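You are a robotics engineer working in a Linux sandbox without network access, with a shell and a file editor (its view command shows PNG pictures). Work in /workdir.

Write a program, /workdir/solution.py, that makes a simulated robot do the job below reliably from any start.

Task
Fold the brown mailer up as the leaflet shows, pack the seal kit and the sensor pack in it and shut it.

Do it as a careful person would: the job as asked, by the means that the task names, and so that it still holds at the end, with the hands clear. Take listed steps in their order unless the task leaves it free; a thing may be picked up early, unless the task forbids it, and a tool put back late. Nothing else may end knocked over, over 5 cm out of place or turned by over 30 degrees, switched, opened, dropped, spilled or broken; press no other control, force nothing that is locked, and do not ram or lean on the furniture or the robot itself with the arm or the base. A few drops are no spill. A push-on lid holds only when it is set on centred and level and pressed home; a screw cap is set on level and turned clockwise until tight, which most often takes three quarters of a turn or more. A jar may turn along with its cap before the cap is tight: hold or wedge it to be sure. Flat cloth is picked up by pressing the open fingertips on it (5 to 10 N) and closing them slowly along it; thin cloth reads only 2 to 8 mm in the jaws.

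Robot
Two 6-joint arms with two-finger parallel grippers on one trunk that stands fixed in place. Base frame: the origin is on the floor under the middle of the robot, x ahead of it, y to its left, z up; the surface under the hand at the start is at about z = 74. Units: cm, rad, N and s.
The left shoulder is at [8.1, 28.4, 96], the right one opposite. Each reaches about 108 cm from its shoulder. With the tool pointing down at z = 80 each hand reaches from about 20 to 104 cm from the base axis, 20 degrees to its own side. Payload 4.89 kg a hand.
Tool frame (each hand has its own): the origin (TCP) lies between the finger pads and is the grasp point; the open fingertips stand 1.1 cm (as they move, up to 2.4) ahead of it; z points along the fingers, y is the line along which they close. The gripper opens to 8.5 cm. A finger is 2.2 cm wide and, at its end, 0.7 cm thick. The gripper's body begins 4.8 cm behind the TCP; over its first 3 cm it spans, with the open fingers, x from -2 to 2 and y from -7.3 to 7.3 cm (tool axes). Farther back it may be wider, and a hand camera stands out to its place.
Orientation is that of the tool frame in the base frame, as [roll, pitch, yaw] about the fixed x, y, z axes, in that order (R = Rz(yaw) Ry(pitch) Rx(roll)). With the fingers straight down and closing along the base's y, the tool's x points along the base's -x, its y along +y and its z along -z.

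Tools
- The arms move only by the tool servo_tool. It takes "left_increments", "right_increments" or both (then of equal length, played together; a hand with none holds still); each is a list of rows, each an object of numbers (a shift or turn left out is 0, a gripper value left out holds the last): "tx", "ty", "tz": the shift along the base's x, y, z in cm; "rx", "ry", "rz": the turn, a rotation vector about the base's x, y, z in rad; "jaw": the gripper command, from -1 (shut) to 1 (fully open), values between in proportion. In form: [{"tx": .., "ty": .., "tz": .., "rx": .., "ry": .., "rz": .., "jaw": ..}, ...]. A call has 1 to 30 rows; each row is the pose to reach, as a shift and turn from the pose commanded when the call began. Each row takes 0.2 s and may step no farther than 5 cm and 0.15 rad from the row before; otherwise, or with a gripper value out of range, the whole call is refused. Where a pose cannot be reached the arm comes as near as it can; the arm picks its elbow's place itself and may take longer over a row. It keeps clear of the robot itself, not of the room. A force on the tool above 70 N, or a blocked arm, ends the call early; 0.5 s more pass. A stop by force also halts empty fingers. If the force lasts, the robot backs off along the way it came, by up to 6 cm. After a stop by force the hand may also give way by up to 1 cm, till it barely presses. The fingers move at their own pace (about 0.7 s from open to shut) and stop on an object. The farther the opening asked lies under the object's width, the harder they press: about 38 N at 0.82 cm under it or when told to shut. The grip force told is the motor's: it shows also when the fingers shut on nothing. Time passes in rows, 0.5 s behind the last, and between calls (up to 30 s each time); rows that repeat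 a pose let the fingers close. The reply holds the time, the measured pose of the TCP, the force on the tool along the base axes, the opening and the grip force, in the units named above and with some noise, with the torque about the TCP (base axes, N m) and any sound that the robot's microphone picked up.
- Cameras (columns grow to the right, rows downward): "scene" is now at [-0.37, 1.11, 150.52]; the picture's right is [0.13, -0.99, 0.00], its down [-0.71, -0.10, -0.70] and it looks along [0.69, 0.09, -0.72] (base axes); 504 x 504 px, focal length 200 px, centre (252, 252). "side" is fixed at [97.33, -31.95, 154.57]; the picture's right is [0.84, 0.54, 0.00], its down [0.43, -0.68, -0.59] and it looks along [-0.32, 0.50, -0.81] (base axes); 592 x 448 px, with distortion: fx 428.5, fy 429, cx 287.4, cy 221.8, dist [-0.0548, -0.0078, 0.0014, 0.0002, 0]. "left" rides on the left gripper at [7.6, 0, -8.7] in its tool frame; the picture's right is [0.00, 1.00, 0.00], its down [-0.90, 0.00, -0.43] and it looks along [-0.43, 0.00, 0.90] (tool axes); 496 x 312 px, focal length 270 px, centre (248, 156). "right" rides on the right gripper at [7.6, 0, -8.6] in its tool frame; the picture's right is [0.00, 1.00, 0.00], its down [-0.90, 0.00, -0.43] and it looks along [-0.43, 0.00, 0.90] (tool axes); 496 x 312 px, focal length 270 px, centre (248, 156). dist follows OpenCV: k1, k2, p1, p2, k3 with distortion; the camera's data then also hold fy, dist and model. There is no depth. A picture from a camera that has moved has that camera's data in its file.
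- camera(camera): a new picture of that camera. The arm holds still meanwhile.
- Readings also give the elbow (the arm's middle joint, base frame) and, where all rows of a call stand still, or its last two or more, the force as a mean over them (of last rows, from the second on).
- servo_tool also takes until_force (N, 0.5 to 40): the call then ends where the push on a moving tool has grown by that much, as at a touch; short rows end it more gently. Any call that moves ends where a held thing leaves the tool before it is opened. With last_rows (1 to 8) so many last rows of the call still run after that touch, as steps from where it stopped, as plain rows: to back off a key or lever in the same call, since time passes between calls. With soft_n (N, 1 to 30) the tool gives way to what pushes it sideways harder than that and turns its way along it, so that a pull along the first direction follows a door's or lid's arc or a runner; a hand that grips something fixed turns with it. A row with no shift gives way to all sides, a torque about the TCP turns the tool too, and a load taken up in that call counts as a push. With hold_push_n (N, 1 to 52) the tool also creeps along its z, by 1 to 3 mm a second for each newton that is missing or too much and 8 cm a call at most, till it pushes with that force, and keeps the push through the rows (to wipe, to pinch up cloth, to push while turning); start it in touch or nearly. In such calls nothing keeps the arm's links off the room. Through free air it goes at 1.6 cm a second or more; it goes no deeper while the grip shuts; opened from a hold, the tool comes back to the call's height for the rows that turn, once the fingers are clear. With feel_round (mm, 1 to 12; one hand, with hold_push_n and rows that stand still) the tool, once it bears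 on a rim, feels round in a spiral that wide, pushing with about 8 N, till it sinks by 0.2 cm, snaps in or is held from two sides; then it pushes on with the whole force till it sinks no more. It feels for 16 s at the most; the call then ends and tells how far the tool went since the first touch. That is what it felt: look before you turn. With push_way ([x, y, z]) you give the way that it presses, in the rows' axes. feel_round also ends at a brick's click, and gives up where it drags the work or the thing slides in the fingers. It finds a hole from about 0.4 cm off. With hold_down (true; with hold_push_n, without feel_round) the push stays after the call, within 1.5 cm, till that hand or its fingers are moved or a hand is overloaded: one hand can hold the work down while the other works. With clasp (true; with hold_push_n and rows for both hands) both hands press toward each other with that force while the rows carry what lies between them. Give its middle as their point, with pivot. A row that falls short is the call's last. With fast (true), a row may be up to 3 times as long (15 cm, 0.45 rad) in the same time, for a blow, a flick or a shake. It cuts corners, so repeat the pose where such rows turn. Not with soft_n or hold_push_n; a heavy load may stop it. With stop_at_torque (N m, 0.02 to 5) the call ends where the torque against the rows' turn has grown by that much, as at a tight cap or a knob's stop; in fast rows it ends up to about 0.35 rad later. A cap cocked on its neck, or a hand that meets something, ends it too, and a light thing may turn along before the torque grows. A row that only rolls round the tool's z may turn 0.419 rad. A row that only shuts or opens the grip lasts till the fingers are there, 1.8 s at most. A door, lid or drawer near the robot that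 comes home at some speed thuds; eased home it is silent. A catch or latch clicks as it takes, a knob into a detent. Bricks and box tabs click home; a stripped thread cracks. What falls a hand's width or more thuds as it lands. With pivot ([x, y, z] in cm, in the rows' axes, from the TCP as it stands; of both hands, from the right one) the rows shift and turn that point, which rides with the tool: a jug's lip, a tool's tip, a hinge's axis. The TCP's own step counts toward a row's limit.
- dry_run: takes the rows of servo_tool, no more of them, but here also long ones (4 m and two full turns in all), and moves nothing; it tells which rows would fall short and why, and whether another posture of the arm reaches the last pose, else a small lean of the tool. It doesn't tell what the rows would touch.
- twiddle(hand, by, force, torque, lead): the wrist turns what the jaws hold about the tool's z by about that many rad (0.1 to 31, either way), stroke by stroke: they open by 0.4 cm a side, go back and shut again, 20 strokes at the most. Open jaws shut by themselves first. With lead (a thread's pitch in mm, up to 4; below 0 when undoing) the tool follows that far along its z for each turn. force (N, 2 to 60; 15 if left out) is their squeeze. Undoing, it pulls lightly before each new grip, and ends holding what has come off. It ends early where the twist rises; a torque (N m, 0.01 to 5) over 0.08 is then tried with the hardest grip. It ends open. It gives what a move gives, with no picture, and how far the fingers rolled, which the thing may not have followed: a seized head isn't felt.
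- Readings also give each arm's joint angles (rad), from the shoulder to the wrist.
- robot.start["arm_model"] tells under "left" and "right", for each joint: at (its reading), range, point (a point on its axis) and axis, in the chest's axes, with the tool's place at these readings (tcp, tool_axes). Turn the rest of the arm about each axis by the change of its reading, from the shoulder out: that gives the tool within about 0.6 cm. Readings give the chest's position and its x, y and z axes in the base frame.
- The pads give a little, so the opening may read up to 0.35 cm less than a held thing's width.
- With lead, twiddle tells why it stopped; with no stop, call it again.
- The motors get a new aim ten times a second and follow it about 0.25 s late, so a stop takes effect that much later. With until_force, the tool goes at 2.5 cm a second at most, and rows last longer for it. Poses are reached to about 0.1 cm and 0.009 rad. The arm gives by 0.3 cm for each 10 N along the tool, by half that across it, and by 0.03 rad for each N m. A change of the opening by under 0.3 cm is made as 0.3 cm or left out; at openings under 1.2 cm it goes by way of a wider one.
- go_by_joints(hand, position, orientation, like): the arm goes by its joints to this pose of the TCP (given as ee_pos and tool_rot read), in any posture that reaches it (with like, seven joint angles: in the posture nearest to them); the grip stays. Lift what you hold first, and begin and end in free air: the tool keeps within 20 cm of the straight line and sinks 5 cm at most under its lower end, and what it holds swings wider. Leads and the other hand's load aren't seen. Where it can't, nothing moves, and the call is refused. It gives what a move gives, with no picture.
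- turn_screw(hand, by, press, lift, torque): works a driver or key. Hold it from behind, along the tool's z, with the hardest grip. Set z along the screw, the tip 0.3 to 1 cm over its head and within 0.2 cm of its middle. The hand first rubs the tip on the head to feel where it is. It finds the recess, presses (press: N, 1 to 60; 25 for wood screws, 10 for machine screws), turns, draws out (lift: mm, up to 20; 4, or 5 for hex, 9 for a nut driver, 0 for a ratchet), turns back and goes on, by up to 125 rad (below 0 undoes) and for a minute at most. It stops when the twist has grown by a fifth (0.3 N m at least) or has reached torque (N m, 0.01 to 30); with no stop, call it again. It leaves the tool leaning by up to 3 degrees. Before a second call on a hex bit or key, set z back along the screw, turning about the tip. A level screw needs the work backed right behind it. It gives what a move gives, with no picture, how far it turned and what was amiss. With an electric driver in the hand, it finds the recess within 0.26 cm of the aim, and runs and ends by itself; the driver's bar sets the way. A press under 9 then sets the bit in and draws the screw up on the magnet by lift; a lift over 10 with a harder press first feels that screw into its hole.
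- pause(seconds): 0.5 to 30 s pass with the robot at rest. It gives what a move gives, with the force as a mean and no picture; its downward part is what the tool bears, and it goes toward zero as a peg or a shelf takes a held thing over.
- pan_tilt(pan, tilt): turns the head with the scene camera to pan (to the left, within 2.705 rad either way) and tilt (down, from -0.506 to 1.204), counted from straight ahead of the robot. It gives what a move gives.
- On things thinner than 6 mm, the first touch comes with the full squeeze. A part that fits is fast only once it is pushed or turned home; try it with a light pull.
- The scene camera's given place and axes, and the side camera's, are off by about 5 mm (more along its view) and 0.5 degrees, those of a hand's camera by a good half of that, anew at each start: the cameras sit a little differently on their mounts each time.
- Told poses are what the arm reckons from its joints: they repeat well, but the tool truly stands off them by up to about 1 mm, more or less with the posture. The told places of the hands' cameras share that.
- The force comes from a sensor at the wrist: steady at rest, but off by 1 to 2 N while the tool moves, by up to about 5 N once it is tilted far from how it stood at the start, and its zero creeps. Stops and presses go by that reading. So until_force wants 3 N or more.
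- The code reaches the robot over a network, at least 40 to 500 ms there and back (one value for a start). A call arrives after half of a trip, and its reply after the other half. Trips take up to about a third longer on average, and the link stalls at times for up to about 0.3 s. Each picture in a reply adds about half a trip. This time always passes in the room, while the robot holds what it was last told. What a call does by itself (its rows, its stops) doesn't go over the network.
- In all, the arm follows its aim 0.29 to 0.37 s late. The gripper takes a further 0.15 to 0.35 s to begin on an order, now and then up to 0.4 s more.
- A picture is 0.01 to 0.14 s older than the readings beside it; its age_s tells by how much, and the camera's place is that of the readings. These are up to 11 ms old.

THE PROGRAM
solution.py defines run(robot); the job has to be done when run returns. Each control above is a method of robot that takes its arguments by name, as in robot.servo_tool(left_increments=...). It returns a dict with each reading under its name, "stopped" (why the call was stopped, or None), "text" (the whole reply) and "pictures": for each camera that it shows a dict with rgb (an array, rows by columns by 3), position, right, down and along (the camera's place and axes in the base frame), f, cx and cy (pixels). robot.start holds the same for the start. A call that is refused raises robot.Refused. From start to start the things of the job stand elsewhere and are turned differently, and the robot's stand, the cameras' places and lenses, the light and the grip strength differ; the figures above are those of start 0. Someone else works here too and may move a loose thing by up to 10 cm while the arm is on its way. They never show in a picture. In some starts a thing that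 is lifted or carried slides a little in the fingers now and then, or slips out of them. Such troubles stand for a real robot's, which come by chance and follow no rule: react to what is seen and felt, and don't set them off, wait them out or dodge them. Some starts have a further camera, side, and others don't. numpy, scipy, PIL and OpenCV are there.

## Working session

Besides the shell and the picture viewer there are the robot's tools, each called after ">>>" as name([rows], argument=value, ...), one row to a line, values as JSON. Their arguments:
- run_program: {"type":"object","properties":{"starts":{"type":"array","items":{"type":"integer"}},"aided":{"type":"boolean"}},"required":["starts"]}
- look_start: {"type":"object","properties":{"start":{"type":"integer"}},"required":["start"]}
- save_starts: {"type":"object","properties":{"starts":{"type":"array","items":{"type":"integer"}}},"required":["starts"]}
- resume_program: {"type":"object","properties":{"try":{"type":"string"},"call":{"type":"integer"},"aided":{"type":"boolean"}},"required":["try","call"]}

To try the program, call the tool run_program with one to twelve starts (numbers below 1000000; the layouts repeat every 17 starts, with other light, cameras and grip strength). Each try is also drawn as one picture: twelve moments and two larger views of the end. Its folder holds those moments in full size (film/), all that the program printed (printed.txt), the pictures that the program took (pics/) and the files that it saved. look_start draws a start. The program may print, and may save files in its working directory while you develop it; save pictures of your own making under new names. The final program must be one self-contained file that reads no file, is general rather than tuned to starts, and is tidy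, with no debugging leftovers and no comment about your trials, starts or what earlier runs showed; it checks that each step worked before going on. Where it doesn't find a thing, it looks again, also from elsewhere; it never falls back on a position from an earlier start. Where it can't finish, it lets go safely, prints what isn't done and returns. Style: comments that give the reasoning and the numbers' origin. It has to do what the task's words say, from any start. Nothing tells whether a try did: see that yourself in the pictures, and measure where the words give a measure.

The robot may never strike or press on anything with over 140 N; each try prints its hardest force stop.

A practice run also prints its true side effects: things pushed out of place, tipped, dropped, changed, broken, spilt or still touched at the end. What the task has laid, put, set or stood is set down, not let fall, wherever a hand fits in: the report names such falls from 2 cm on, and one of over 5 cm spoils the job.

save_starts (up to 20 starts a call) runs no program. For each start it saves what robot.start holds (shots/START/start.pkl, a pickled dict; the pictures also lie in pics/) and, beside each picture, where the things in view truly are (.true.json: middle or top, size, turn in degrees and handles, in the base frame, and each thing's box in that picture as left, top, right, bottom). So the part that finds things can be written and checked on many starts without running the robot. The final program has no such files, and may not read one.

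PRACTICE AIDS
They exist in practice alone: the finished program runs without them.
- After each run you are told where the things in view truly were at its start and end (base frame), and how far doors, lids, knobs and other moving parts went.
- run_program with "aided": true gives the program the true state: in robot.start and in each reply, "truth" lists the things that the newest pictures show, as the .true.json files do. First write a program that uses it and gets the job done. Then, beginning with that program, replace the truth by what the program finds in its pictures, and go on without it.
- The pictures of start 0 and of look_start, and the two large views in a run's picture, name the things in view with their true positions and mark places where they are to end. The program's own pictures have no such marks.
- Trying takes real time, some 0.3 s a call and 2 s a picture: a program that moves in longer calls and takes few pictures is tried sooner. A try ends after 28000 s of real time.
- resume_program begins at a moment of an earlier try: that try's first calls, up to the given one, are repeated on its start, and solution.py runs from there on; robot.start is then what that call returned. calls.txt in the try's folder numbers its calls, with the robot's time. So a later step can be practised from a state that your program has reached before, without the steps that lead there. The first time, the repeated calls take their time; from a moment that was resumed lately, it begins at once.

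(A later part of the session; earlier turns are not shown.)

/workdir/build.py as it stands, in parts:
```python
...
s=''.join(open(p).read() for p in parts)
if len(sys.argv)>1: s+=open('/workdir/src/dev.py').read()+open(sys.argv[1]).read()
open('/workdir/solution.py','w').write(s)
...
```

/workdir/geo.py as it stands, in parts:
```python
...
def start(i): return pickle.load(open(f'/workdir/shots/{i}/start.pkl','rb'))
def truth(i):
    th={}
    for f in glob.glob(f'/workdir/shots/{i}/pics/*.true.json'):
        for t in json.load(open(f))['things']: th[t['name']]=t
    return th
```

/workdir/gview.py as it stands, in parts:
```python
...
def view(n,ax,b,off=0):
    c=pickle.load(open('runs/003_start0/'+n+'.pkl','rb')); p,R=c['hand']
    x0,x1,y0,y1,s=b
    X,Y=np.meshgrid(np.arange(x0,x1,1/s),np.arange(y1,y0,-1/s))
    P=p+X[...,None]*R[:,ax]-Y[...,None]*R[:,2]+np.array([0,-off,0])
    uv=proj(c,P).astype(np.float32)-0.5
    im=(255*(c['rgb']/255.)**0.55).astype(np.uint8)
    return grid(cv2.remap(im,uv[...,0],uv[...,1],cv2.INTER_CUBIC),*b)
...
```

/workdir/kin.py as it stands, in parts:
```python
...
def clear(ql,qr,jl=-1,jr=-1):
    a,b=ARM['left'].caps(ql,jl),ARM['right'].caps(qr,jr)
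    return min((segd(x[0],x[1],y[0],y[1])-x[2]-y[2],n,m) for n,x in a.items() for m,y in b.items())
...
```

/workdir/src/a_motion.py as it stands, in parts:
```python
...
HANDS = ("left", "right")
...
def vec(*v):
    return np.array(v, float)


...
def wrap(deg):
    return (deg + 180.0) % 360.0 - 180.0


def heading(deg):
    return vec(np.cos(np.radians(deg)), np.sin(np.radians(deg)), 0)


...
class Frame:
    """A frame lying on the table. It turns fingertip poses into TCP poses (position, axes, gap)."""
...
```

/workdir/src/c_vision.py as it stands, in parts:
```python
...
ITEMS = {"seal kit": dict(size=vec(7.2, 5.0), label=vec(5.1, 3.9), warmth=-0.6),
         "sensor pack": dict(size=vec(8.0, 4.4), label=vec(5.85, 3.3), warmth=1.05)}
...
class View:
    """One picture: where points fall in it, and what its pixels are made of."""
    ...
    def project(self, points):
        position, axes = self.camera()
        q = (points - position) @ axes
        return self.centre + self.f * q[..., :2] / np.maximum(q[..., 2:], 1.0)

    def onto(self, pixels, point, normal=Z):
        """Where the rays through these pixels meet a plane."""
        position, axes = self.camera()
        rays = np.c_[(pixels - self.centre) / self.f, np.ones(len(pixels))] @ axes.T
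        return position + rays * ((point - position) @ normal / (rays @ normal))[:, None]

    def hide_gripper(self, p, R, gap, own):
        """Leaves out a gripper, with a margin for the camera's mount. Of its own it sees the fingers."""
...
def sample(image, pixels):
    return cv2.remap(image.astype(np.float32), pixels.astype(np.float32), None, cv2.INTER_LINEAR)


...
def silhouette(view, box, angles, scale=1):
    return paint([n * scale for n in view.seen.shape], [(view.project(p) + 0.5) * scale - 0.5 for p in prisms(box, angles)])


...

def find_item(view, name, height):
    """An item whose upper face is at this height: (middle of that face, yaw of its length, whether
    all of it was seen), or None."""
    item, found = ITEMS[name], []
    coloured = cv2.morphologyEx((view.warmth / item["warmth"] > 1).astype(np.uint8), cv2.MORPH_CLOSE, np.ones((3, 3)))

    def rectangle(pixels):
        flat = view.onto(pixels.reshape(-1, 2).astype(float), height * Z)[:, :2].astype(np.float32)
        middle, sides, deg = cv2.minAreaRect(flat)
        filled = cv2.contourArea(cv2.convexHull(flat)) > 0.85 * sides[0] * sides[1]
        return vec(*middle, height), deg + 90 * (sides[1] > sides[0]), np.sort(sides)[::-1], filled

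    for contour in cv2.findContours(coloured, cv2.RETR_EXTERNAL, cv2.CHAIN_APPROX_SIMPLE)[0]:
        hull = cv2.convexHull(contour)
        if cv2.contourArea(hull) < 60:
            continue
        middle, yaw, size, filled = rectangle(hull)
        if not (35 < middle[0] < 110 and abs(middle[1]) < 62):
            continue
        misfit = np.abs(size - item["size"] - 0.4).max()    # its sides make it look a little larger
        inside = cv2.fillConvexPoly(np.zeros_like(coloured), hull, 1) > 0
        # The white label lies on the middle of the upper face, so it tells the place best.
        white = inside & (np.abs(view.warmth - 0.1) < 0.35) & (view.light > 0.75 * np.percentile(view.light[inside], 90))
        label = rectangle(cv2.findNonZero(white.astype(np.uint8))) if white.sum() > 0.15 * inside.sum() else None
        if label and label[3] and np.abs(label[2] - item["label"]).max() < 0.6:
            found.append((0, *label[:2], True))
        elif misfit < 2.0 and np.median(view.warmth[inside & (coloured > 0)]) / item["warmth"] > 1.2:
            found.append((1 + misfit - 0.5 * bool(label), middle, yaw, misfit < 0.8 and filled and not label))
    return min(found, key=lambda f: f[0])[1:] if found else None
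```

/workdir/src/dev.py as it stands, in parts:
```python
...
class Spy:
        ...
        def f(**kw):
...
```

>>> run_program(starts=[2,1], aided=true)

```text
start 2: the program ran to its end; ended at 802 s after 294 calls; force stops 0; side effects: sp seals is still touched; picture: runs/026_start2/film.png
truly, at the start (base frame, cm): brown mailer middle [78.4, -1.3, 74.1], turned -69.0 degrees; seal kit middle [81.7, 33.3, 74.8], turned 139.0 degrees; brown mailer inside top [78.8, -1.1, 74.3], turned -69.0 degrees; sensor pack middle [77.5, -25.6, 74.8], turned 5.0 degrees; brown mailer left inner wall middle [72.1, 15.3, 74.1], turned to 0.0 degrees (shut 90.0, open 0.0); brown mailer left wall top middle [73.2, 12.5, 74.1], turned to 0.0 degrees (shut 90.0, open 0.0); brown mailer left outer wall middle [74.3, 9.6, 74.1], turned to -0.0 degrees (shut 90.0, open 0.0); brown mailer left front ear middle [67.3, 6.0, 74.1], turned to -0.0 degrees (shut 90.0, open 0.0); brown mailer right front ear middle [75.0, -14.1, 74.1], turned to -0.0 degrees (shut 90.0, open 0.0); brown mailer left back ear middle [81.9, 11.6, 74.1], turned to 0.0 degrees (shut 90.0, open 0.0); brown mailer front wall middle [71.0, -4.1, 74.1], turned to 0.0 degrees (shut 90.0, open 0.0); brown mailer left lid wing middle [89.8, 13.5, 74.1], turned to 0.0 degrees (shut 90.0, open 0.0); brown mailer right wall top middle [83.7, -15.0, 74.1], turned to 0.0 degrees (shut 90.0, open 0.0); brown mailer right inner wall middle [84.8, -17.8, 74.1], turned to 0.0 degrees (shut 90.0, open 0.0); brown mailer right outer wall middle [82.6, -12.1, 74.1], turned to -0.0 degrees (shut 90.0, open 0.0)
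truly, at the end (base frame, cm): brown mailer middle [74.3, -2.7, 74.1], turned -90.0 degrees; seal kit middle [74.7, -0.9, 82.0], turned -180.0 degrees; brown mailer inside top [74.7, -2.7, 74.3], turned -90.0 degrees; sensor pack middle [92.0, -40.9, 74.8], turned 0.0 degrees; brown mailer lid middle [79.6, -2.7, 84.7], turned to 0.4 degrees (shut 90.0, open 0.0); brown mailer left wall top middle [74.3, 5.8, 79.7], turned to 86.2 degrees (shut 90.0, open 0.0); brown mailer back wall middle [79.6, -2.7, 76.9], turned to 89.4 degrees (shut 90.0, open 0.0); brown mailer front wall middle [69.0, -2.7, 76.9], turned to 89.4 degrees (shut 90.0, open 0.0); brown mailer left inner wall middle [74.3, 5.5, 77.0], turned to 93.8 degrees (shut 90.0, open 0.0); brown mailer left lid wing middle [79.4, 7.0, 84.8], turned to 7.2 degrees (shut 90.0, open 0.0); brown mailer left outer wall middle [74.3, 6.2, 76.9], turned to 89.5 degrees (shut 90.0, open 0.0); brown mailer left back ear middle [77.3, 5.8, 76.8], turned to 89.4 degrees (shut 90.0, open 0.0); brown mailer left front ear middle [71.3, 5.8, 76.8], turned to 89.4 degrees (shut 90.0, open 0.0); brown mailer tuck flap middle [79.6, -2.7, 92.2], turned to 1.3 degrees (shut 90.0, open 0.0); brown mailer right wall top middle [74.2, -11.2, 79.7], turned to 83.9 degrees (shut 90.0, open 0.0); brown mailer right inner wall middle [74.3, -10.8, 77.0], turned to 95.3 degrees (shut 90.0, open 0.0)
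truly, parts that move: brown mailer left inner wall turns from 90 (shut) to 0 (open) degrees: 0 at the start, 0 to 110.4 on the way, 93.8 at the end; brown mailer left wall top turns from 90 (shut) to 0 (open) degrees: 0 at the start, -0.6 to 98.4 on the way, 86.2 at the end; brown mailer left outer wall turns from 90 (shut) to 0 (open) degrees: -0 at the start, -0.4 to 90.5 on the way, 89.5 at the end; brown mailer left front ear turns from 90 (shut) to 0 (open) degrees: -0 at the start, -18.3 to 152.3 on the way, 89.4 at the end; brown mailer right front ear turns from 90 (shut) to 0 (open) degrees: -0 at the start, -18.3 to 151 on the way, 89.4 at the end; brown mailer left back ear turns from 90 (shut) to 0 (open) degrees: 0 at the start, -16.8 to 149.7 on the way, 89.4 at the end; brown mailer front wall turns from 90 (shut) to 0 (open) degrees: 0 at the start, 0 to 142.7 on the way, 89.4 at the end; brown mailer left lid wing turns from 90 (shut) to 0 (open) degrees: 0 at the start, 0 to 19.5 on the way, 7.2 at the end
 rfe90 rbe90? rO85 rW2 rI2
260 level r[ 8.44 -0.56  5.34] F[ 2.2 -1.7  1.9] M[-0.   0.1] 0 F88 B88? lG7? lfe89 lbe89 lO90 lW86 lI94 rfe90 rbe90 rO90 rW81 rI10
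262 creased r[ 8.06 -0.57  4.58] F[ 1.5 -1.   1.6] M[-0.   0.1] 0 F88 B88 lG7? lfe89 lbe89 lO90 lW86 lI94 rfe90 rbe90 rO90 rW97 rI9
263 down r[ 7.15 -0.57  3.26] F[ 1.6 -0.3  2.7] M[-0.   0.1] 0 F88 B88 lG7? lfe89 lbe89 lO90 lW86 lI94 rfe90 rbe90 rO90 rW100 rI29
264 close 3.15 0.8 r[ 7.41 -0.54  2.59] F[ 0.4 -0.9  2.8] M[-0.   0.1] 0 F88 B88 lG7? lfe89 lbe89 lO90 lW86 lI94 rfe90 rbe90 rO90 rW100 rI44
265 close 2.77 0.7 r[ 7.71 -0.55  2.28] F[-0.4 -0.9  2.3] M[-0.   0.1] 0 F88 B88 lG7? lfe89 lbe89 lO90 lW86 lI94 rfe90 rbe90 rO90 rW99 rI53
266 close 2.15 3.3 r[ 7.91 -0.57  2.19] F[-3.5 -1.5  0.3] M[-0.   0.1] 0 F88 B88 lG7? lfe89 lbe89 lO90 lW86 lI94 rfe89 rbe89 rO89 rW98 rI62
267 ht; 268 close 2.11 13.0 r[ 7.94 -0.56  2.18] F[-7.2 -0.1  0. ] M[-0.   0.1] 0 F88 B88 lG7? lfe89 lbe89 lO90 lW86 lI94 rfe89 rbe89 rO89 rW95 rI66
269 close 1.70 14.2 r[ 8.15 -0.58  2.31] F[-7.3 -0.9 -0.2] M[-0.   0.1] 0 F88 B88 lG7? lfe89 lbe89 lO90 lW86 lI94 rfe89 rbe89 rO89 rW82 rI85
270 shut 0.93 21.8 r[ 8.51 -0.58  2.41] F[ 0.8 -3.1  3.1] M[-0.   0.1] 0 F88 B88 lG7? lfe89 lbe89 lO90 lW86 lI94 rfe90 rbe90 rO90 rW71 rI109
271 open r[ 8.49 -0.52  2.38] F[ 1.7 -0.9 -0.2] M[-0.   0.1] 0 F88 B88 lG7? lfe89 lbe89 lO90 lW86 lI94 rfe89 rbe89 rO90 rW79 rI100
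272 up r[ 8.5  -0.59  8.34] F[ 1.3 -0.4 -0.6] M[-0.   0.1] 0 F88 B88 lG7? lfe89 lbe89 lO90 lW86 lI94 rfe89 rbe89? rO90 rW80 rI99
274 heard click, click
275 rim r[ 8.37 -0.48  5.77] F[ 2.1 -3.3 14.5] M[-0.   0.1] 0 F89 B88? lG7? lfe89 lbe89 lO90 lW86 lI94 rfe90 rbe90 rO90 rW84 rI95
276 up r[ 8.48 -0.53  7.99] F[ 1.3 -0.8 -0.7] M[-0.   0.1] 0 F89 B89 lG7? lfe89 lbe89 lO90 lW86 lI94 rfe89 rbe90? rO90 rW84 rI95
278 SEEN t772 [74.6 -3. ] -90.0 err [-0.11  0.15] 0.4 q0.99 lW90/86 lI90/94 rW90/84 rI90/95
283 SEEN t781 [74.4 -2.7] -89.9 err [-0.01  0.08] 0.5 q0.95 lW90/86 lI90/94 rW90/84 rI90/95
283 == fold_tray M[74.3, -2.7, 74.1] -90.0 F89? B89? lG7 lfe89 lbe89? lO90 lW86 lI94 rfe89 rbe90? rO90 rW84 rI95
288 seal kit [92.  40.9] 180 True err [ 0.04 -0.09] -0 z74.8
291 gripped 4.96 9.7 M[74.3, -2.7, 74.1] -90.0 F89? B89? lG7 lfe89? lbe89 lO90 lW86 lI94 rfe89 rbe89 rO90 rW84 rI95
294 in hand [-0.63 -0.1   1.15] False True M[74.3, -2.7, 74.1] -90.0 F89 B89 lG7 lfe89 lbe89 lO90 lW86 lI94 rfe89? rbe89? rO90? rW84 rI95
294 seal kit [74.1 -1. ] 0 False err [-0.57 -0.08] 0 z82.1
TROUBLE slip

start 1: the program ran to its end; ended at 834 s after 347 calls; force stops 0; side effects: sp sensor is still touched; picture: runs/026_start1/film.png
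truly, at the start (base frame, cm): brown mailer middle [62.0, 2.3, 74.1], turned -156.0 degrees; seal kit middle [70.3, 38.4, 74.8], turned 25.0 degrees; brown mailer inside top [62.1, 1.9, 74.3], turned -156.0 degrees; sensor pack middle [59.4, -27.9, 74.8], turned 119.0 degrees; brown mailer tuck flap middle [71.3, -19.1, 74.1], turned to -0.0 degrees (shut 90.0, open 0.0); brown mailer right lid wing middle [59.4, -16.2, 74.1], turned to 0.0 degrees (shut 90.0, open 0.0); brown mailer lid middle [68.3, -12.3, 74.1], turned to -0.0 degrees (shut 90.0, open 0.0); brown mailer back wall middle [65.2, -5.1, 74.1], turned to -0.0 degrees (shut 90.0, open 0.0); brown mailer right back ear middle [55.2, -9.2, 74.1], turned to 0.0 degrees (shut 90.0, open 0.0); brown mailer left lid wing middle [77.2, -8.4, 74.1], turned to 0.0 degrees (shut 90.0, open 0.0); brown mailer left front ear middle [68.7, 13.8, 74.1], turned to -0.0 degrees (shut 90.0, open 0.0); brown mailer front wall middle [58.8, 9.6, 74.1], turned to 0.0 degrees (shut 90.0, open 0.0); brown mailer left back ear middle [75.0, -0.6, 74.1], turned to 0.0 degrees (shut 90.0, open 0.0); brown mailer right outer wall middle [51.3, -2.4, 74.1], turned to -0.0 degrees (shut 90.0, open 0.0); brown mailer right wall top middle [48.5, -3.6, 74.1], turned to -0.0 degrees (shut 90.0, open 0.0); brown mailer right front ear middle [48.9, 5.2, 74.1], turned to -0.0 degrees (shut 90.0, open 0.0)
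truly, at the end (base frame, cm): brown mailer middle [56.8, -2.6, 74.1], turned -90.0 degrees; seal kit middle [57.5, 1.5, 75.1], turned -6.0 degrees; brown mailer inside top [57.2, -2.6, 74.3], turned -90.0 degrees; sensor pack middle [57.2, -4.8, 82.1], turned 180.0 degrees; brown mailer lid middle [62.2, -2.6, 84.7], turned to -0.2 degrees (shut 90.0, open 0.0); brown mailer right wall top middle [56.8, -11.2, 79.7], turned to 84.5 degrees (shut 90.0, open 0.0); brown mailer back wall middle [62.1, -2.6, 76.9], turned to 89.4 degrees (shut 90.0, open 0.0); brown mailer right inner wall middle [56.8, -10.8, 77.0], turned to 94.7 degrees (shut 90.0, open 0.0); brown mailer front wall middle [51.5, -2.6, 76.9], turned to 89.4 degrees (shut 90.0, open 0.0); brown mailer right lid wing middle [62.2, -12.3, 84.8], turned to -0.6 degrees (shut 90.0, open 0.0); brown mailer right outer wall middle [56.8, -11.5, 76.9], turned to 89.5 degrees (shut 90.0, open 0.0); brown mailer right back ear middle [59.8, -11.2, 76.8], turned to 89.4 degrees (shut 90.0, open 0.0); brown mailer right front ear middle [53.8, -11.1, 76.8], turned to 89.4 degrees (shut 90.0, open 0.0); brown mailer tuck flap middle [62.2, -2.6, 92.2], turned to 1.3 degrees (shut 90.0, open 0.0); brown mailer left wall top middle [56.8, 5.9, 79.7], turned to 84.4 degrees (shut 90.0, open 0.0); brown mailer left inner wall middle [56.8, 5.5, 77.0], turned to 94.9 degrees (shut 90.0, open 0.0)
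truly, parts that move: brown mailer tuck flap turns from 90 (shut) to 0 (open) degrees: -0 at the start, -0 to 3.4 on the way, 1.3 at the end; brown mailer right lid wing turns from 90 (shut) to 0 (open) degrees: 0 at the start, -0.6 to 0.1 on the way, -0.6 at the end; brown mailer lid turns from 90 (shut) to 0 (open) degrees: -0 at the start, -0.2 to 9.7 on the way, -0.2 at the end; brown mailer back wall turns from 90 (shut) to 0 (open) degrees: -0 at the start, -0 to 144.1 on the way, 89.4 at the end; brown mailer right back ear turns from 90 (shut) to 0 (open) degrees: 0 at the start, -18.2 to 148.9 on the way, 89.4 at the end; brown mailer left lid wing turns from 90 (shut) to 0 (open) degrees: 0 at the start, 0 to 17.3 on the way, 5.8 at the end; brown mailer left front ear turns from 90 (shut) to 0 (open) degrees: -0 at the start, -20.1 to 151.3 on the way, 89.4 at the end; brown mailer front wall turns from 90 (shut) to 0 (open) degrees: 0 at the start, 0 to 143.4 on the way, 89.4 at the end
? lfe89 lbe89 lO90 lW84 lI95 rfe90 rbe90 rO90 rW100 rI44
283 close 2.77 0.8 r[ 7.69 -0.42  2.24] F[-2.9  1.1  1.3] M[0.  0.2] -0 F88 B88 lG6? lfe89 lbe89 lO90 lW84 lI95 rfe90 rbe90 rO90 rW99 rI53
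284 close 2.20 3.2 r[ 7.91 -0.42  2.17] F[-3.4  0.6 -0.5] M[0.  0.2] -0 F88 B88 lG6? lfe89 lbe89 lO90 lW84 lI95 rfe89 rbe89 rO89 rW98 rI61
285 close 2.09 16.1 r[ 7.95 -0.41  2.19] F[-7.8 -1.2 -0.6] M[0.  0.2] -0 F88 B88 lG6? lfe89 lbe89 lO90 lW84 lI95 rfe89 rbe89 rO89 rW95 rI66
286 close 1.63 14.8 r[ 8.18 -0.42  2.31] F[-6.1  0.6  0.8] M[0.  0.2] -0 F88 B88 lG6? lfe89 lbe89 lO90 lW84 lI95 rfe89 rbe89 rO89 rW80 rI89
287 shut 0.91 22.1 r[ 8.49 -0.41  2.34] F[2.1 0.2 4.1] M[0.  0.2] -0 F88 B88 lG6? lfe89 lbe89 lO90 lW84 lI95 rfe90 rbe90 rO90 rW70 rI110
288 open r[ 8.49 -0.41  2.42] F[-1.  -0.1 -0.4] M[0.  0.2] -0 F88 B88 lG6? lfe89 lbe89 lO90 lW84 lI95 rfe89 rbe89 rO90 rW79 rI100
289 up r[ 8.38 -0.47  8.3 ] F[-1.6 -0.1 -1.1] M[0.  0.2] -0 F88 B88 lG6? lfe89 lbe89 lO90 lW84 lI95 rfe89 rbe89? rO90 rW79 rI100
291 heard click, click
292 rim r[ 8.33 -0.42  5.76] F[-0.8 -4.7 14.1] M[0.  0.2] -0 F89 B88? lG6? lfe89 lbe89 lO90 lW84 lI95 rfe90 rbe90 rO90 rW84 rI96
293 up r[ 8.44 -0.44  8.13] F[-0.4 -0.5 -0.8] M[0.  0.2] -0 F89 B89 lG6? lfe89 lbe89 lO90 lW84 lI95 rfe89 rbe90? rO90 rW84 rI95
295 SEEN t752 [56.8 -2.9] -89.8 err [-0.05 -0.06] 0.7 q0.99 lW90/84 lI90/95 rW90/84 rI90/95
300 SEEN t760 [56.7 -2.5] -89.8 err [-0.06 -0.08] 0.2 q0.97 lW90/84 lI90/95 rW90/84 rI90/95
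300 == fold_tray M[56.8, -2.6, 74.1] -90.0 F89? B89? lG6 lfe89 lbe89? lO90 lW84 lI95 rfe89 rbe90? rO90 rW84 rI95
305 seal kit [70.2 38.3] 25 True err [-0.07 -0.14] 0 z74.8
308 gripped 4.90 10.1 M[56.8, -2.6, 74.1] -90.0 F89? B89? lG6 lfe89 lbe89 lO90 lW84 lI95 rfe89 rbe89? rO90 rW84 rI95
311 in hand [-0.1  -0.1   1.15] True True M[56.8, -2.6, 74.1] -90.0 F89 B89 lG6 lfe89 lbe89 lO90 lW84 lI95 rfe89? rbe89? rO90? rW84 rI95
311 seal kit [57.  -0.9] 1 True err [-0.21 -0.05] -0 z82.0
313 set down 0.07 M[56.8, -2.6, 74.1] -90.0 F89 B89 lG6? lfe89 lbe89 lO90 lW84 lI95 rfe89? rbe89 rO90 rW84 rI95
321 seal kit [-3.9  0.7] 174 True err [-0.1 -0.1] -0 z75.1
321 sensor pack not seen
341 sensor pack [ 72.4 -41. ] 180 True err [-0.09  0.1 ] -0 z74.8
344 gripped 4.33 13.3 M[56.8, -2.6, 74.1] -90.0 F89? B89 lG6 lfe89 lbe89? lO90 lW84 lI95? rfe89 rbe89 rO90 rW84 rI95
347 in hand None None True M[56.8, -2.6, 74.1] -90.0 F89 B89 lG6? lfe89? lbe89? lO90? lW84 lI95 rfe89 rbe89 rO90 rW84 rI95
347 sensor pack not seen
TROUBLE slip
```

```bash
cd /workdir; for r in 026_start2 026_start1; do grep -a "SEEN\|search\|dragged\|seal\|sensor\|gripped\|set down\|carried\|^\[\| \[\|STOP\|SHORT" runs/$r/printed.txt | grep -av " F\[" | cut -c1-130; done; ls runs/026_start1/pics | wc -l
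python3 - <<'EOF'
import pickle,cv2,numpy as np
a=pickle.load(open('/workdir/runs/026_start2/kept.pkl','rb')); b=pickle.load(open('/workdir/runs/026_start1/kept.pkl','rb'))
ims=[k['picture']['rgb'][...,::-1] for k in [a[-1],b[-1]]+[k for k in b if k['n'] in (311,321)]]
cv2.imwrite('/workdir/my/a.png',np.vstack([np.hstack(ims[:2]),np.hstack(ims[2:])]))
EOF
```

```text
3 search 0.92 edge 64.0 M[78.4, -1.3, 74.1] -69.0 
8 seal kit [81.7 33.3] 139 True err [-0.03 -0.02] 0 z74.8
11 gripped 4.92 8.4 M[78.4, -1.3, 74.1] -69.0 
12 carried True M[78.4, -1.3, 74.1] -69.0 
13 set down 0.07 M[78.4, -1.3, 74.1] -69.0 
18 sensor pack [ 77.5 -25.9] 4 True err [-0.02 -0.3 ] -1 z74.8
21 gripped 4.37 9.5 M[78.4, -1.3, 74.1] -69.0 
22 carried True M[78.4, -1.3, 74.1] -69.0 
23 set down 0.04 M[78.4, -1.3, 74.1] -69.0 
32 SEEN t57 [78.9 -1.6] -69.3 err [0.47 0.35] -0.1 q0.68 
40 ht; 45 search 0.92 edge 65.9 M[81.2, -3.8, 74.2] -11.0 
48 SEEN t100 [81.7 -3.6] -11.3 err [0.42 0.26] -0.2 q0.59 
53 ht; 58 search 0.90 edge 65.9 M[82.9, -4.6, 74.2] -2.0 
61 SEEN t129 [83.3 -4.9] -2.1 err [ 0.37 -0.33] -0.3 q0.63 
73 SEEN t167 [82.9 -4.7] -1.7 err [-0.01 -0.06] 0.1 q0.96 
[[-0.07  0.08  0.4   0.18 -0.04 -0.12  0.96]
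 [ 0.07  0.18 -0.11  0.32  0.59 -0.13  1.02]]
93 ht; 98 SEEN t241 [83.  -4.6] -1.6 err [ 0.08 -0.05] -0.1 q0.96 
122 ht; 127 SEEN t335 [83.  -4.6] -2.3 err [-0.05  0.1 ] 0.2 q0.98 
137 SEEN t360 [74.4 -3. ] -90.2 err [0.06 0.02] -0.2 q0.92 F79/85
159 SEEN t445 [74.4 -2.9] -89.8 err [ 0.03 -0.06] 0.7 q0.99 F89/79
164 SEEN t454 [74.4 -2.5] -90.4 err [ 0.05 -0.  ] -0.4 q0.95 
196 SEEN t564 [74.5 -2.6] -90.1 err [0.11 0.02] -0.1 q0.93 F89/86
231 SEEN t656 [74.6 -2.6] -90.2 err [0.12 0.04] -0.2 q0.92 lW90/86 lI90/94
236 SEEN t664 [74.3 -3.1] -90.1 err [0.03 0.04] 0.1 q0.96 lW90/86 lI90/94
278 SEEN t772 [74.6 -3. ] -90.0 err [-0.11  0.15] 0.4 q0.99 lW90/86 lI90/94 rW90/84 rI90/95
283 SEEN t781 [74.4 -2.7] -89.9 err [-0.01  0.08] 0.5 q0.95 lW90/86 lI90/94 rW90/84 rI90/95
288 seal kit [92.  40.9] 180 True err [ 0.04 -0.09] -0 z74.8
291 gripped 4.96 9.7 M[74.3, -2.7, 74.1] -90.0 F89? B89? lG7 lfe89? lbe89 lO90 lW86 lI94 rfe89 rbe89 rO90 rW84 rI95
294 in hand [-0.63 -0.1   1.15] False True M[74.3, -2.7, 74.1] -90.0 F89 B89 lG7 lfe89 lbe89 lO90 lW86 lI94 rfe89? rbe89? rO90? rW
294 seal kit [74.1 -1. ] 0 False err [-0.57 -0.08] 0 z82.1
3 search 0.91 edge 44.5 M[62.0, 2.3, 74.1] -156.0 
8 sensor pack [ 59.2 -28.1] 119 True err [-0.24 -0.17] -0 z74.8
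11 gripped 4.37 13.2 M[62.0, 2.3, 74.1] -156.0 
12 carried True M[62.0, 2.3, 74.1] -156.0 
13 set down 0.03 M[62.0, 2.3, 74.1] -156.0 
35 SEEN t46 [62.2  2.3] -156.6 err [-0.16  0.05] -0.2 q0.93 
50 search 0.90 edge 45.7 M[61.1, -3.1, 74.1] -53.0 
53 SEEN t97 [61.3 -3.1] -53.4 err [0.12 0.11] 0.1 q0.94 
60 ht; 65 search 0.90 edge 45.7 M[62.7, -4.4, 74.2] -8.0 
68 SEEN t132 [62.8 -4.3] -8.2 err [0.08 0.15] 0.1 q0.87 
78 search 0.90 edge 45.7 M[62.7, -4.2, 74.2] -1.0 
81 SEEN t158 [62.8 -4.1] -1.5 err [0.13 0.12] -0.1 q0.89 
93 SEEN t192 [62.6 -4.2] -1.5 err [-0.11  0.01] -0.1 q0.97 
[[-0.19 -0.02 -0.47 -0.06  0.18 -0.03  0.11]
 [ 0.16  0.09 -0.15  0.46  0.13  0.09  0.21]]
113 ht; 118 SEEN t262 [62.6 -4.2] -1.7 err [-0.18  0.04] 0.2 q0.99 
142 ht; 147 SEEN t349 [62.7 -4.2] -2.4 err [-0.13  0.18] 0.0 q0.96 
157 SEEN t372 [56.6 -3. ] -90.2 err [ 0.04 -0.17] -0.2 q0.88 F78/86
179 SEEN t452 [56.6 -3.1] -89.7 err [-0.02 -0.31] 0.7 q1.00 F89/79
184 SEEN t459 [56.7 -2.7] -90.4 err [-0.03 -0.09] -0.4 q0.94 
216 SEEN t563 [56.8 -2.6] -90.2 err [-0.07 -0.09] -0.2 q0.97 F89/86
250 SEEN t648 [56.9 -2.6] -90.0 err [-0.   -0.12] -0.2 q0.95 lW90/84 lI90/95
255 SEEN t655 [56.7 -3. ] -90.0 err [-0.01 -0.09] 0.0 q0.98 lW90/84 lI90/95
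295 SEEN t752 [56.8 -2.9] -89.8 err [-0.05 -0.06] 0.7 q0.99 lW90/84 lI90/95 rW90/84 rI90/95
300 SEEN t760 [56.7 -2.5] -89.8 err [-0.06 -0.08] 0.2 q0.97 lW90/84 lI90/95 rW90/84 rI90/95
305 seal kit [70.2 38.3] 25 True err [-0.07 -0.14] 0 z74.8
308 gripped 4.90 10.1 M[56.8, -2.6, 74.1] -90.0 F89? B89? lG6 lfe89 lbe89 lO90 lW84 lI95 rfe89 rbe89? rO90 rW84 rI95
311 in hand [-0.1  -0.1   1.15] True True M[56.8, -2.6, 74.1] -90.0 F89 B89 lG6 lfe89 lbe89 lO90 lW84 lI95 rfe89? rbe89? rO90? rW8
311 seal kit [57.  -0.9] 1 True err [-0.21 -0.05] -0 z82.0
313 set down 0.07 M[56.8, -2.6, 74.1] -90.0 F89 B89 lG6? lfe89 lbe89 lO90 lW84 lI95 rfe89? rbe89 rO90 rW84 rI95
321 seal kit [-3.9  0.7] 174 True err [-0.1 -0.1] -0 z75.1
321 sensor pack not seen
341 sensor pack [ 72.4 -41. ] 180 True err [-0.09  0.1 ] -0 z74.8
344 gripped 4.33 13.3 M[56.8, -2.6, 74.1] -90.0 F89? B89 lG6 lfe89 lbe89? lO90 lW84 lI95? rfe89 rbe89 rO90 rW84 rI95
347 sensor pack not seen
132
```

View /workdir/my/a.png

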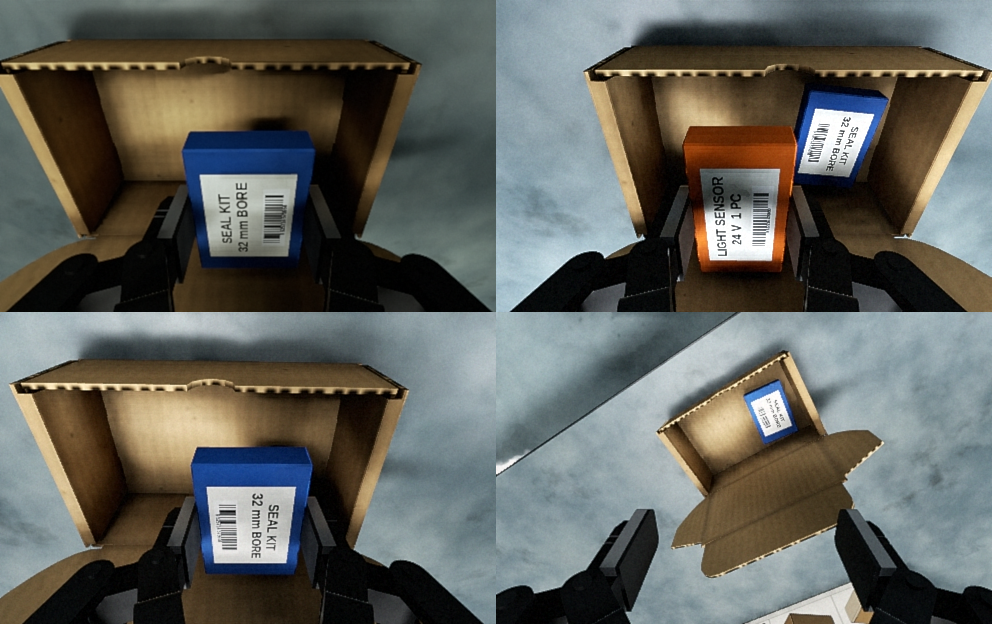

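```bash
cd /workdir && python3 - <<'EOF'
p='src/c_vision.py'; s=open(p).read()
s=s[:s.index('def find_item')]
s+='''def find_item(view, name, height):
    """An item whose upper face is at this height: (middle of that face, yaw of its length, whether
    all of it was seen), or None."""
    item, found = ITEMS[name], []
    colour = view.warmth / item["warmth"]

    def shapes(level, holes):
        mask = cv2.morphologyEx((colour > level).astype(np.uint8), cv2.MORPH_CLOSE, np.ones((3, 3)))
        contours, links = cv2.findContours(mask, cv2.RETR_CCOMP, cv2.CHAIN_APPROX_SIMPLE)
        for contour, link in zip(contours, links[0] if contours else ()):
            hull = cv2.convexHull(contour)
            if (link[3] >= 0) == holes and cv2.contourArea(hull) > 60:
                flat = view.onto(hull[:, 0].astype(float), height * Z)[:, :2].astype(np.float32)
                middle, sides, deg = cv2.minAreaRect(flat)
                if 35 < middle[0] < 110 and abs(middle[1]) < 62:
                    filled = cv2.contourArea(flat) > 0.85 * sides[0] * sides[1]
                    yield vec(*middle, height), deg + 90 * (sides[1] > sides[0]), np.sort(sides)[::-1], filled

    def colour_of_ends(middle, yaw):
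        """The colour between the label and each of the item's ends."""
        end = (item["size"][0] + item["label"][0]) / 4
        points = [[middle + s * end * heading(yaw) + v * heading(yaw + 90) for v in (-1, 0, 1)] for s in (-1, 1)]
        return np.median(sample(colour, view.project(np.array(points))), axis=1).min()

    # The white label is a hole in the item's colour on the middle of its upper face.
    for middle, yaw, size, filled in shapes(0.6, holes=True):
        misfit = np.abs(size / item["label"] - 1).max()
        if filled and misfit < 0.2 and colour_of_ends(middle, yaw) > 1:
            found.append((misfit, middle, yaw, True))
            DIMS(name, size)
    # Half hidden or upside down, it is still a patch of colour, which its sides make a little larger.
    for middle, yaw, size, filled in shapes(1.1, holes=False):
        misfit = np.abs(size - item["size"] - 0.4).max()
        if misfit < 2.0:
            found.append((1 + misfit, middle, yaw, filled and misfit < 0.7))
    return min(found, key=lambda f: f[0])[1:] if found else None
'''
open(p,'w').write(s)
open('src/dev.py','a').write("def DIMS(*a): pass\n")
EOF
cat > kv.py <<'EOF'
from sim import *
import sim,pickle
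SHORT={'front':'F','back':'B','lid':'Lid','flap':'T'}
for a_,b_ in (('left','l'),('right','r')):
    SHORT.update({a_+' front ear':b_+'fe',a_+' back ear':b_+'be',a_+' outer':b_+'O',a_+' rim':b_+'W',a_+' inner':b_+'I',a_+' wing':b_+'G'})
def kept(r): return pickle.load(open(glob.glob(f'/workdir/runs/{r}/kept.pkl')[0],'rb'))
def mkview(k,mount=None):
    v=View(k['picture'],k['mount'].copy() if mount is None else mount,k['cast'])
    for h in HANDS: v.hide_gripper(*k['hands'][h],h==k['camera'])
    v.rgb=k['picture']['rgb']; return v
def tangles(k): return {n:k['truth'][s]['now'] for n,s in SHORT.items() if s in k['truth']}
def tbox(k): t=k['truth']['brown mailer']; return Frame(*t['centre'][:2],t['yaw'])
def overlay(v,box,ang,s=1.0,crop=None):
    im=cv2.resize(np.ascontiguousarray(v.rgb[...,::-1]),None,fx=s,fy=s,interpolation=cv2.INTER_CUBIC)
    if box is not None:
        c,_=cv2.findContours(silhouette(v,box,ang,4),cv2.RETR_LIST,cv2.CHAIN_APPROX_NONE)
        for q in c:
            q=((q[::12,0]+.5)/4*s).astype(int); im[q[:,1].clip(0,im.shape[0]-1),q[:,0].clip(0,im.shape[1]-1)]=(0,0,255)
    h=cv2.resize(v.seen,im.shape[1::-1])==0; im[h]=im[h]*.7+np.array([40,20,0])
    return im
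def sheet(ims,n,fn):
    ims=list(ims)+[ims[0]*0]*(-len(ims)%n); cv2.imwrite(fn,np.vstack([np.hstack(ims[k:k+n]) for k in range(0,len(ims),n)]))
EOF
cat > v2.py <<'EOF'
from kv import *
from geo import start,truth
D=[]; sim.DIMS=lambda n,s:D.append(s.round(2))
for r in ('026_start1','026_start2'):
    for k in kept(r):
        if k['camera']=='scene': continue
        v=mkview(k); out=''
        for n in ITEMS:
            t=k['truth'][n]; D.clear(); f=find_item(v,n,t['centre'][2]+.8)
            if f and (not f[2] or np.linalg.norm(f[0][:2]-t['centre'][:2])>.45 or t['centre'][2]>75): out+=f" {n[:4]} {(f[0][:2]-t['centre'][:2]).round(2)} {wrap(2*(f[1]-t['yaw']))/2:.0f} {f[2]} {D}"
        if out: print(k['n'],out)
bad=0
for i in range(37):
    T=truth(i); s=start(i)
    for n,h in zip(ITEMS,HANDS):
        D.clear(); r=find_item(View(s['pictures'][h],np.zeros(7)),n,75.6)
        if not(r and r[2] and D and np.linalg.norm(r[0][:2]-T[n]['centre'][:2])<.75): print(i,n,r and (r[0][:2]-T[n]['centre'][:2],r[2]),D)
K=[k for k in kept('026_start1') if k['n'] in (117,118,146,147,156,157,179,183,184,216,250,254,255,299,300)]
sheet([overlay(mkview(k),tbox(k),tangles(k)) for k in K],4,'my/a.png')
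EOF
python3 v2.py
```

```text
22  sens [-1.03  0.33] 2 False []
34  sens [-1.34  3.86] 15 False []
35  seal [-0.13 -2.71] -34 False []
52  sens [-1.33  3.97] 14 False []
53  seal [-0.07 -2.82] -32 False []
67  sens [-1.37  3.86] 18 False []
68  seal [-0.31 -2.84] -34 False []
80  sens [-1.56  3.94] 19 False []
81  seal [-0.21 -2.81] -34 False []
86  seal [-0.57 -1.76] -5 True []
92  sens [-1.03  1.89] 15 False []
117  sens [-1.35  3.6 ] 18 False []
118  seal [-0.92 -3.53] -35 False []
146  sens [-15.42  29.55] -15 False []
156  sens [-1.35  3.16] 19 False []
157  seal [-0.99 -3.59] -34 False []
183  sens [-1.39  3.21] 19 False []
184  seal [-1.02 -3.43] -38 False []
254  sens [-1.39  3.22] 19 False []
255  seal [-1.09 -3.44] -38 False [] sens [-11.69  47.64] 58 False []
299  sens [-1.32  3.15] 19 False []
300  seal [-0.98 -3.43] -34 False [] sens [-11.84  47.97] 53 False []
311  seal [-0.11 -0.04] -1 True [array([5.13, 3.9 ])]
321  seal [-0.06 -0.08] 0 True [array([5.53, 4.28])]
324  seal [-0.24 -0.71] -0 False []
327  seal [-0.05 -0.05] 0 True [array([5.4 , 4.28])]
335  seal [-0.12 -0.  ] -0 True [array([5.64, 4.39])]
336  seal [-0.11 -0.05] 0 True [array([5.54, 4.33])]
347  seal [-0.06  0.02] -0 True [array([5.29, 4.06])] sens [-0.    0.06] -0 True [array([6.03, 3.29])]
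6  sens [ 0.05 -0.52] -0 True [array([6.26, 3.58])]
29  sens [ 0.09 -0.66] -2 True [array([6.34, 3.6 ])]
31  sens [-1.11  2.68] 23 False []
32  seal [ 0.04 -2.81] -18 False []
47  sens [-1.26  2.78] 28 False []
48  seal [-0.38 -3.1 ] -28 False []
60  sens [-1.05  2.67] 23 False []
61  seal [-0.23 -2.91] -24 False []
72  sens [-0.92  0.97] 2 False []
97  sens [-1.26  3.22] 24 False []
98  seal [-1.25 -2.94] -28 False []
126  sens [-1.22  2.81] 24 False []
127  seal [-1.05 -2.6 ] -23 False []
136  sens [-1.39  3.15] 24 False []
137  seal [-1.52 -2.99] -28 False []
163  sens [-1.55  3.1 ] 23 False []
164  seal [-1.34 -2.84] -28 False []
235  sens [-1.3   2.95] 24 False []
236  seal [-0.69 -2.36] -10 False []
282  sens [-1.97  2.93] 33 False []
283  seal [-1.45 -3.03] -33 False []
294  seal [ 0.  -0.1] -0 True [array([5.15, 3.88])]
5 sensor pack (array([-1.14,  0.05]), np.True_) []
6 sensor pack (array([-0.69,  0.13]), False) []
12 sensor pack None []
17 sensor pack (array([-0.45, -0.09]), np.True_) []
18 seal kit (array([-0.37,  0.28]), np.True_) []
27 sensor pack (array([-0.58,  0.21]), False) []
31 seal kit None []
35 seal kit (array([ 0.07, -0.28]), np.True_) []
```

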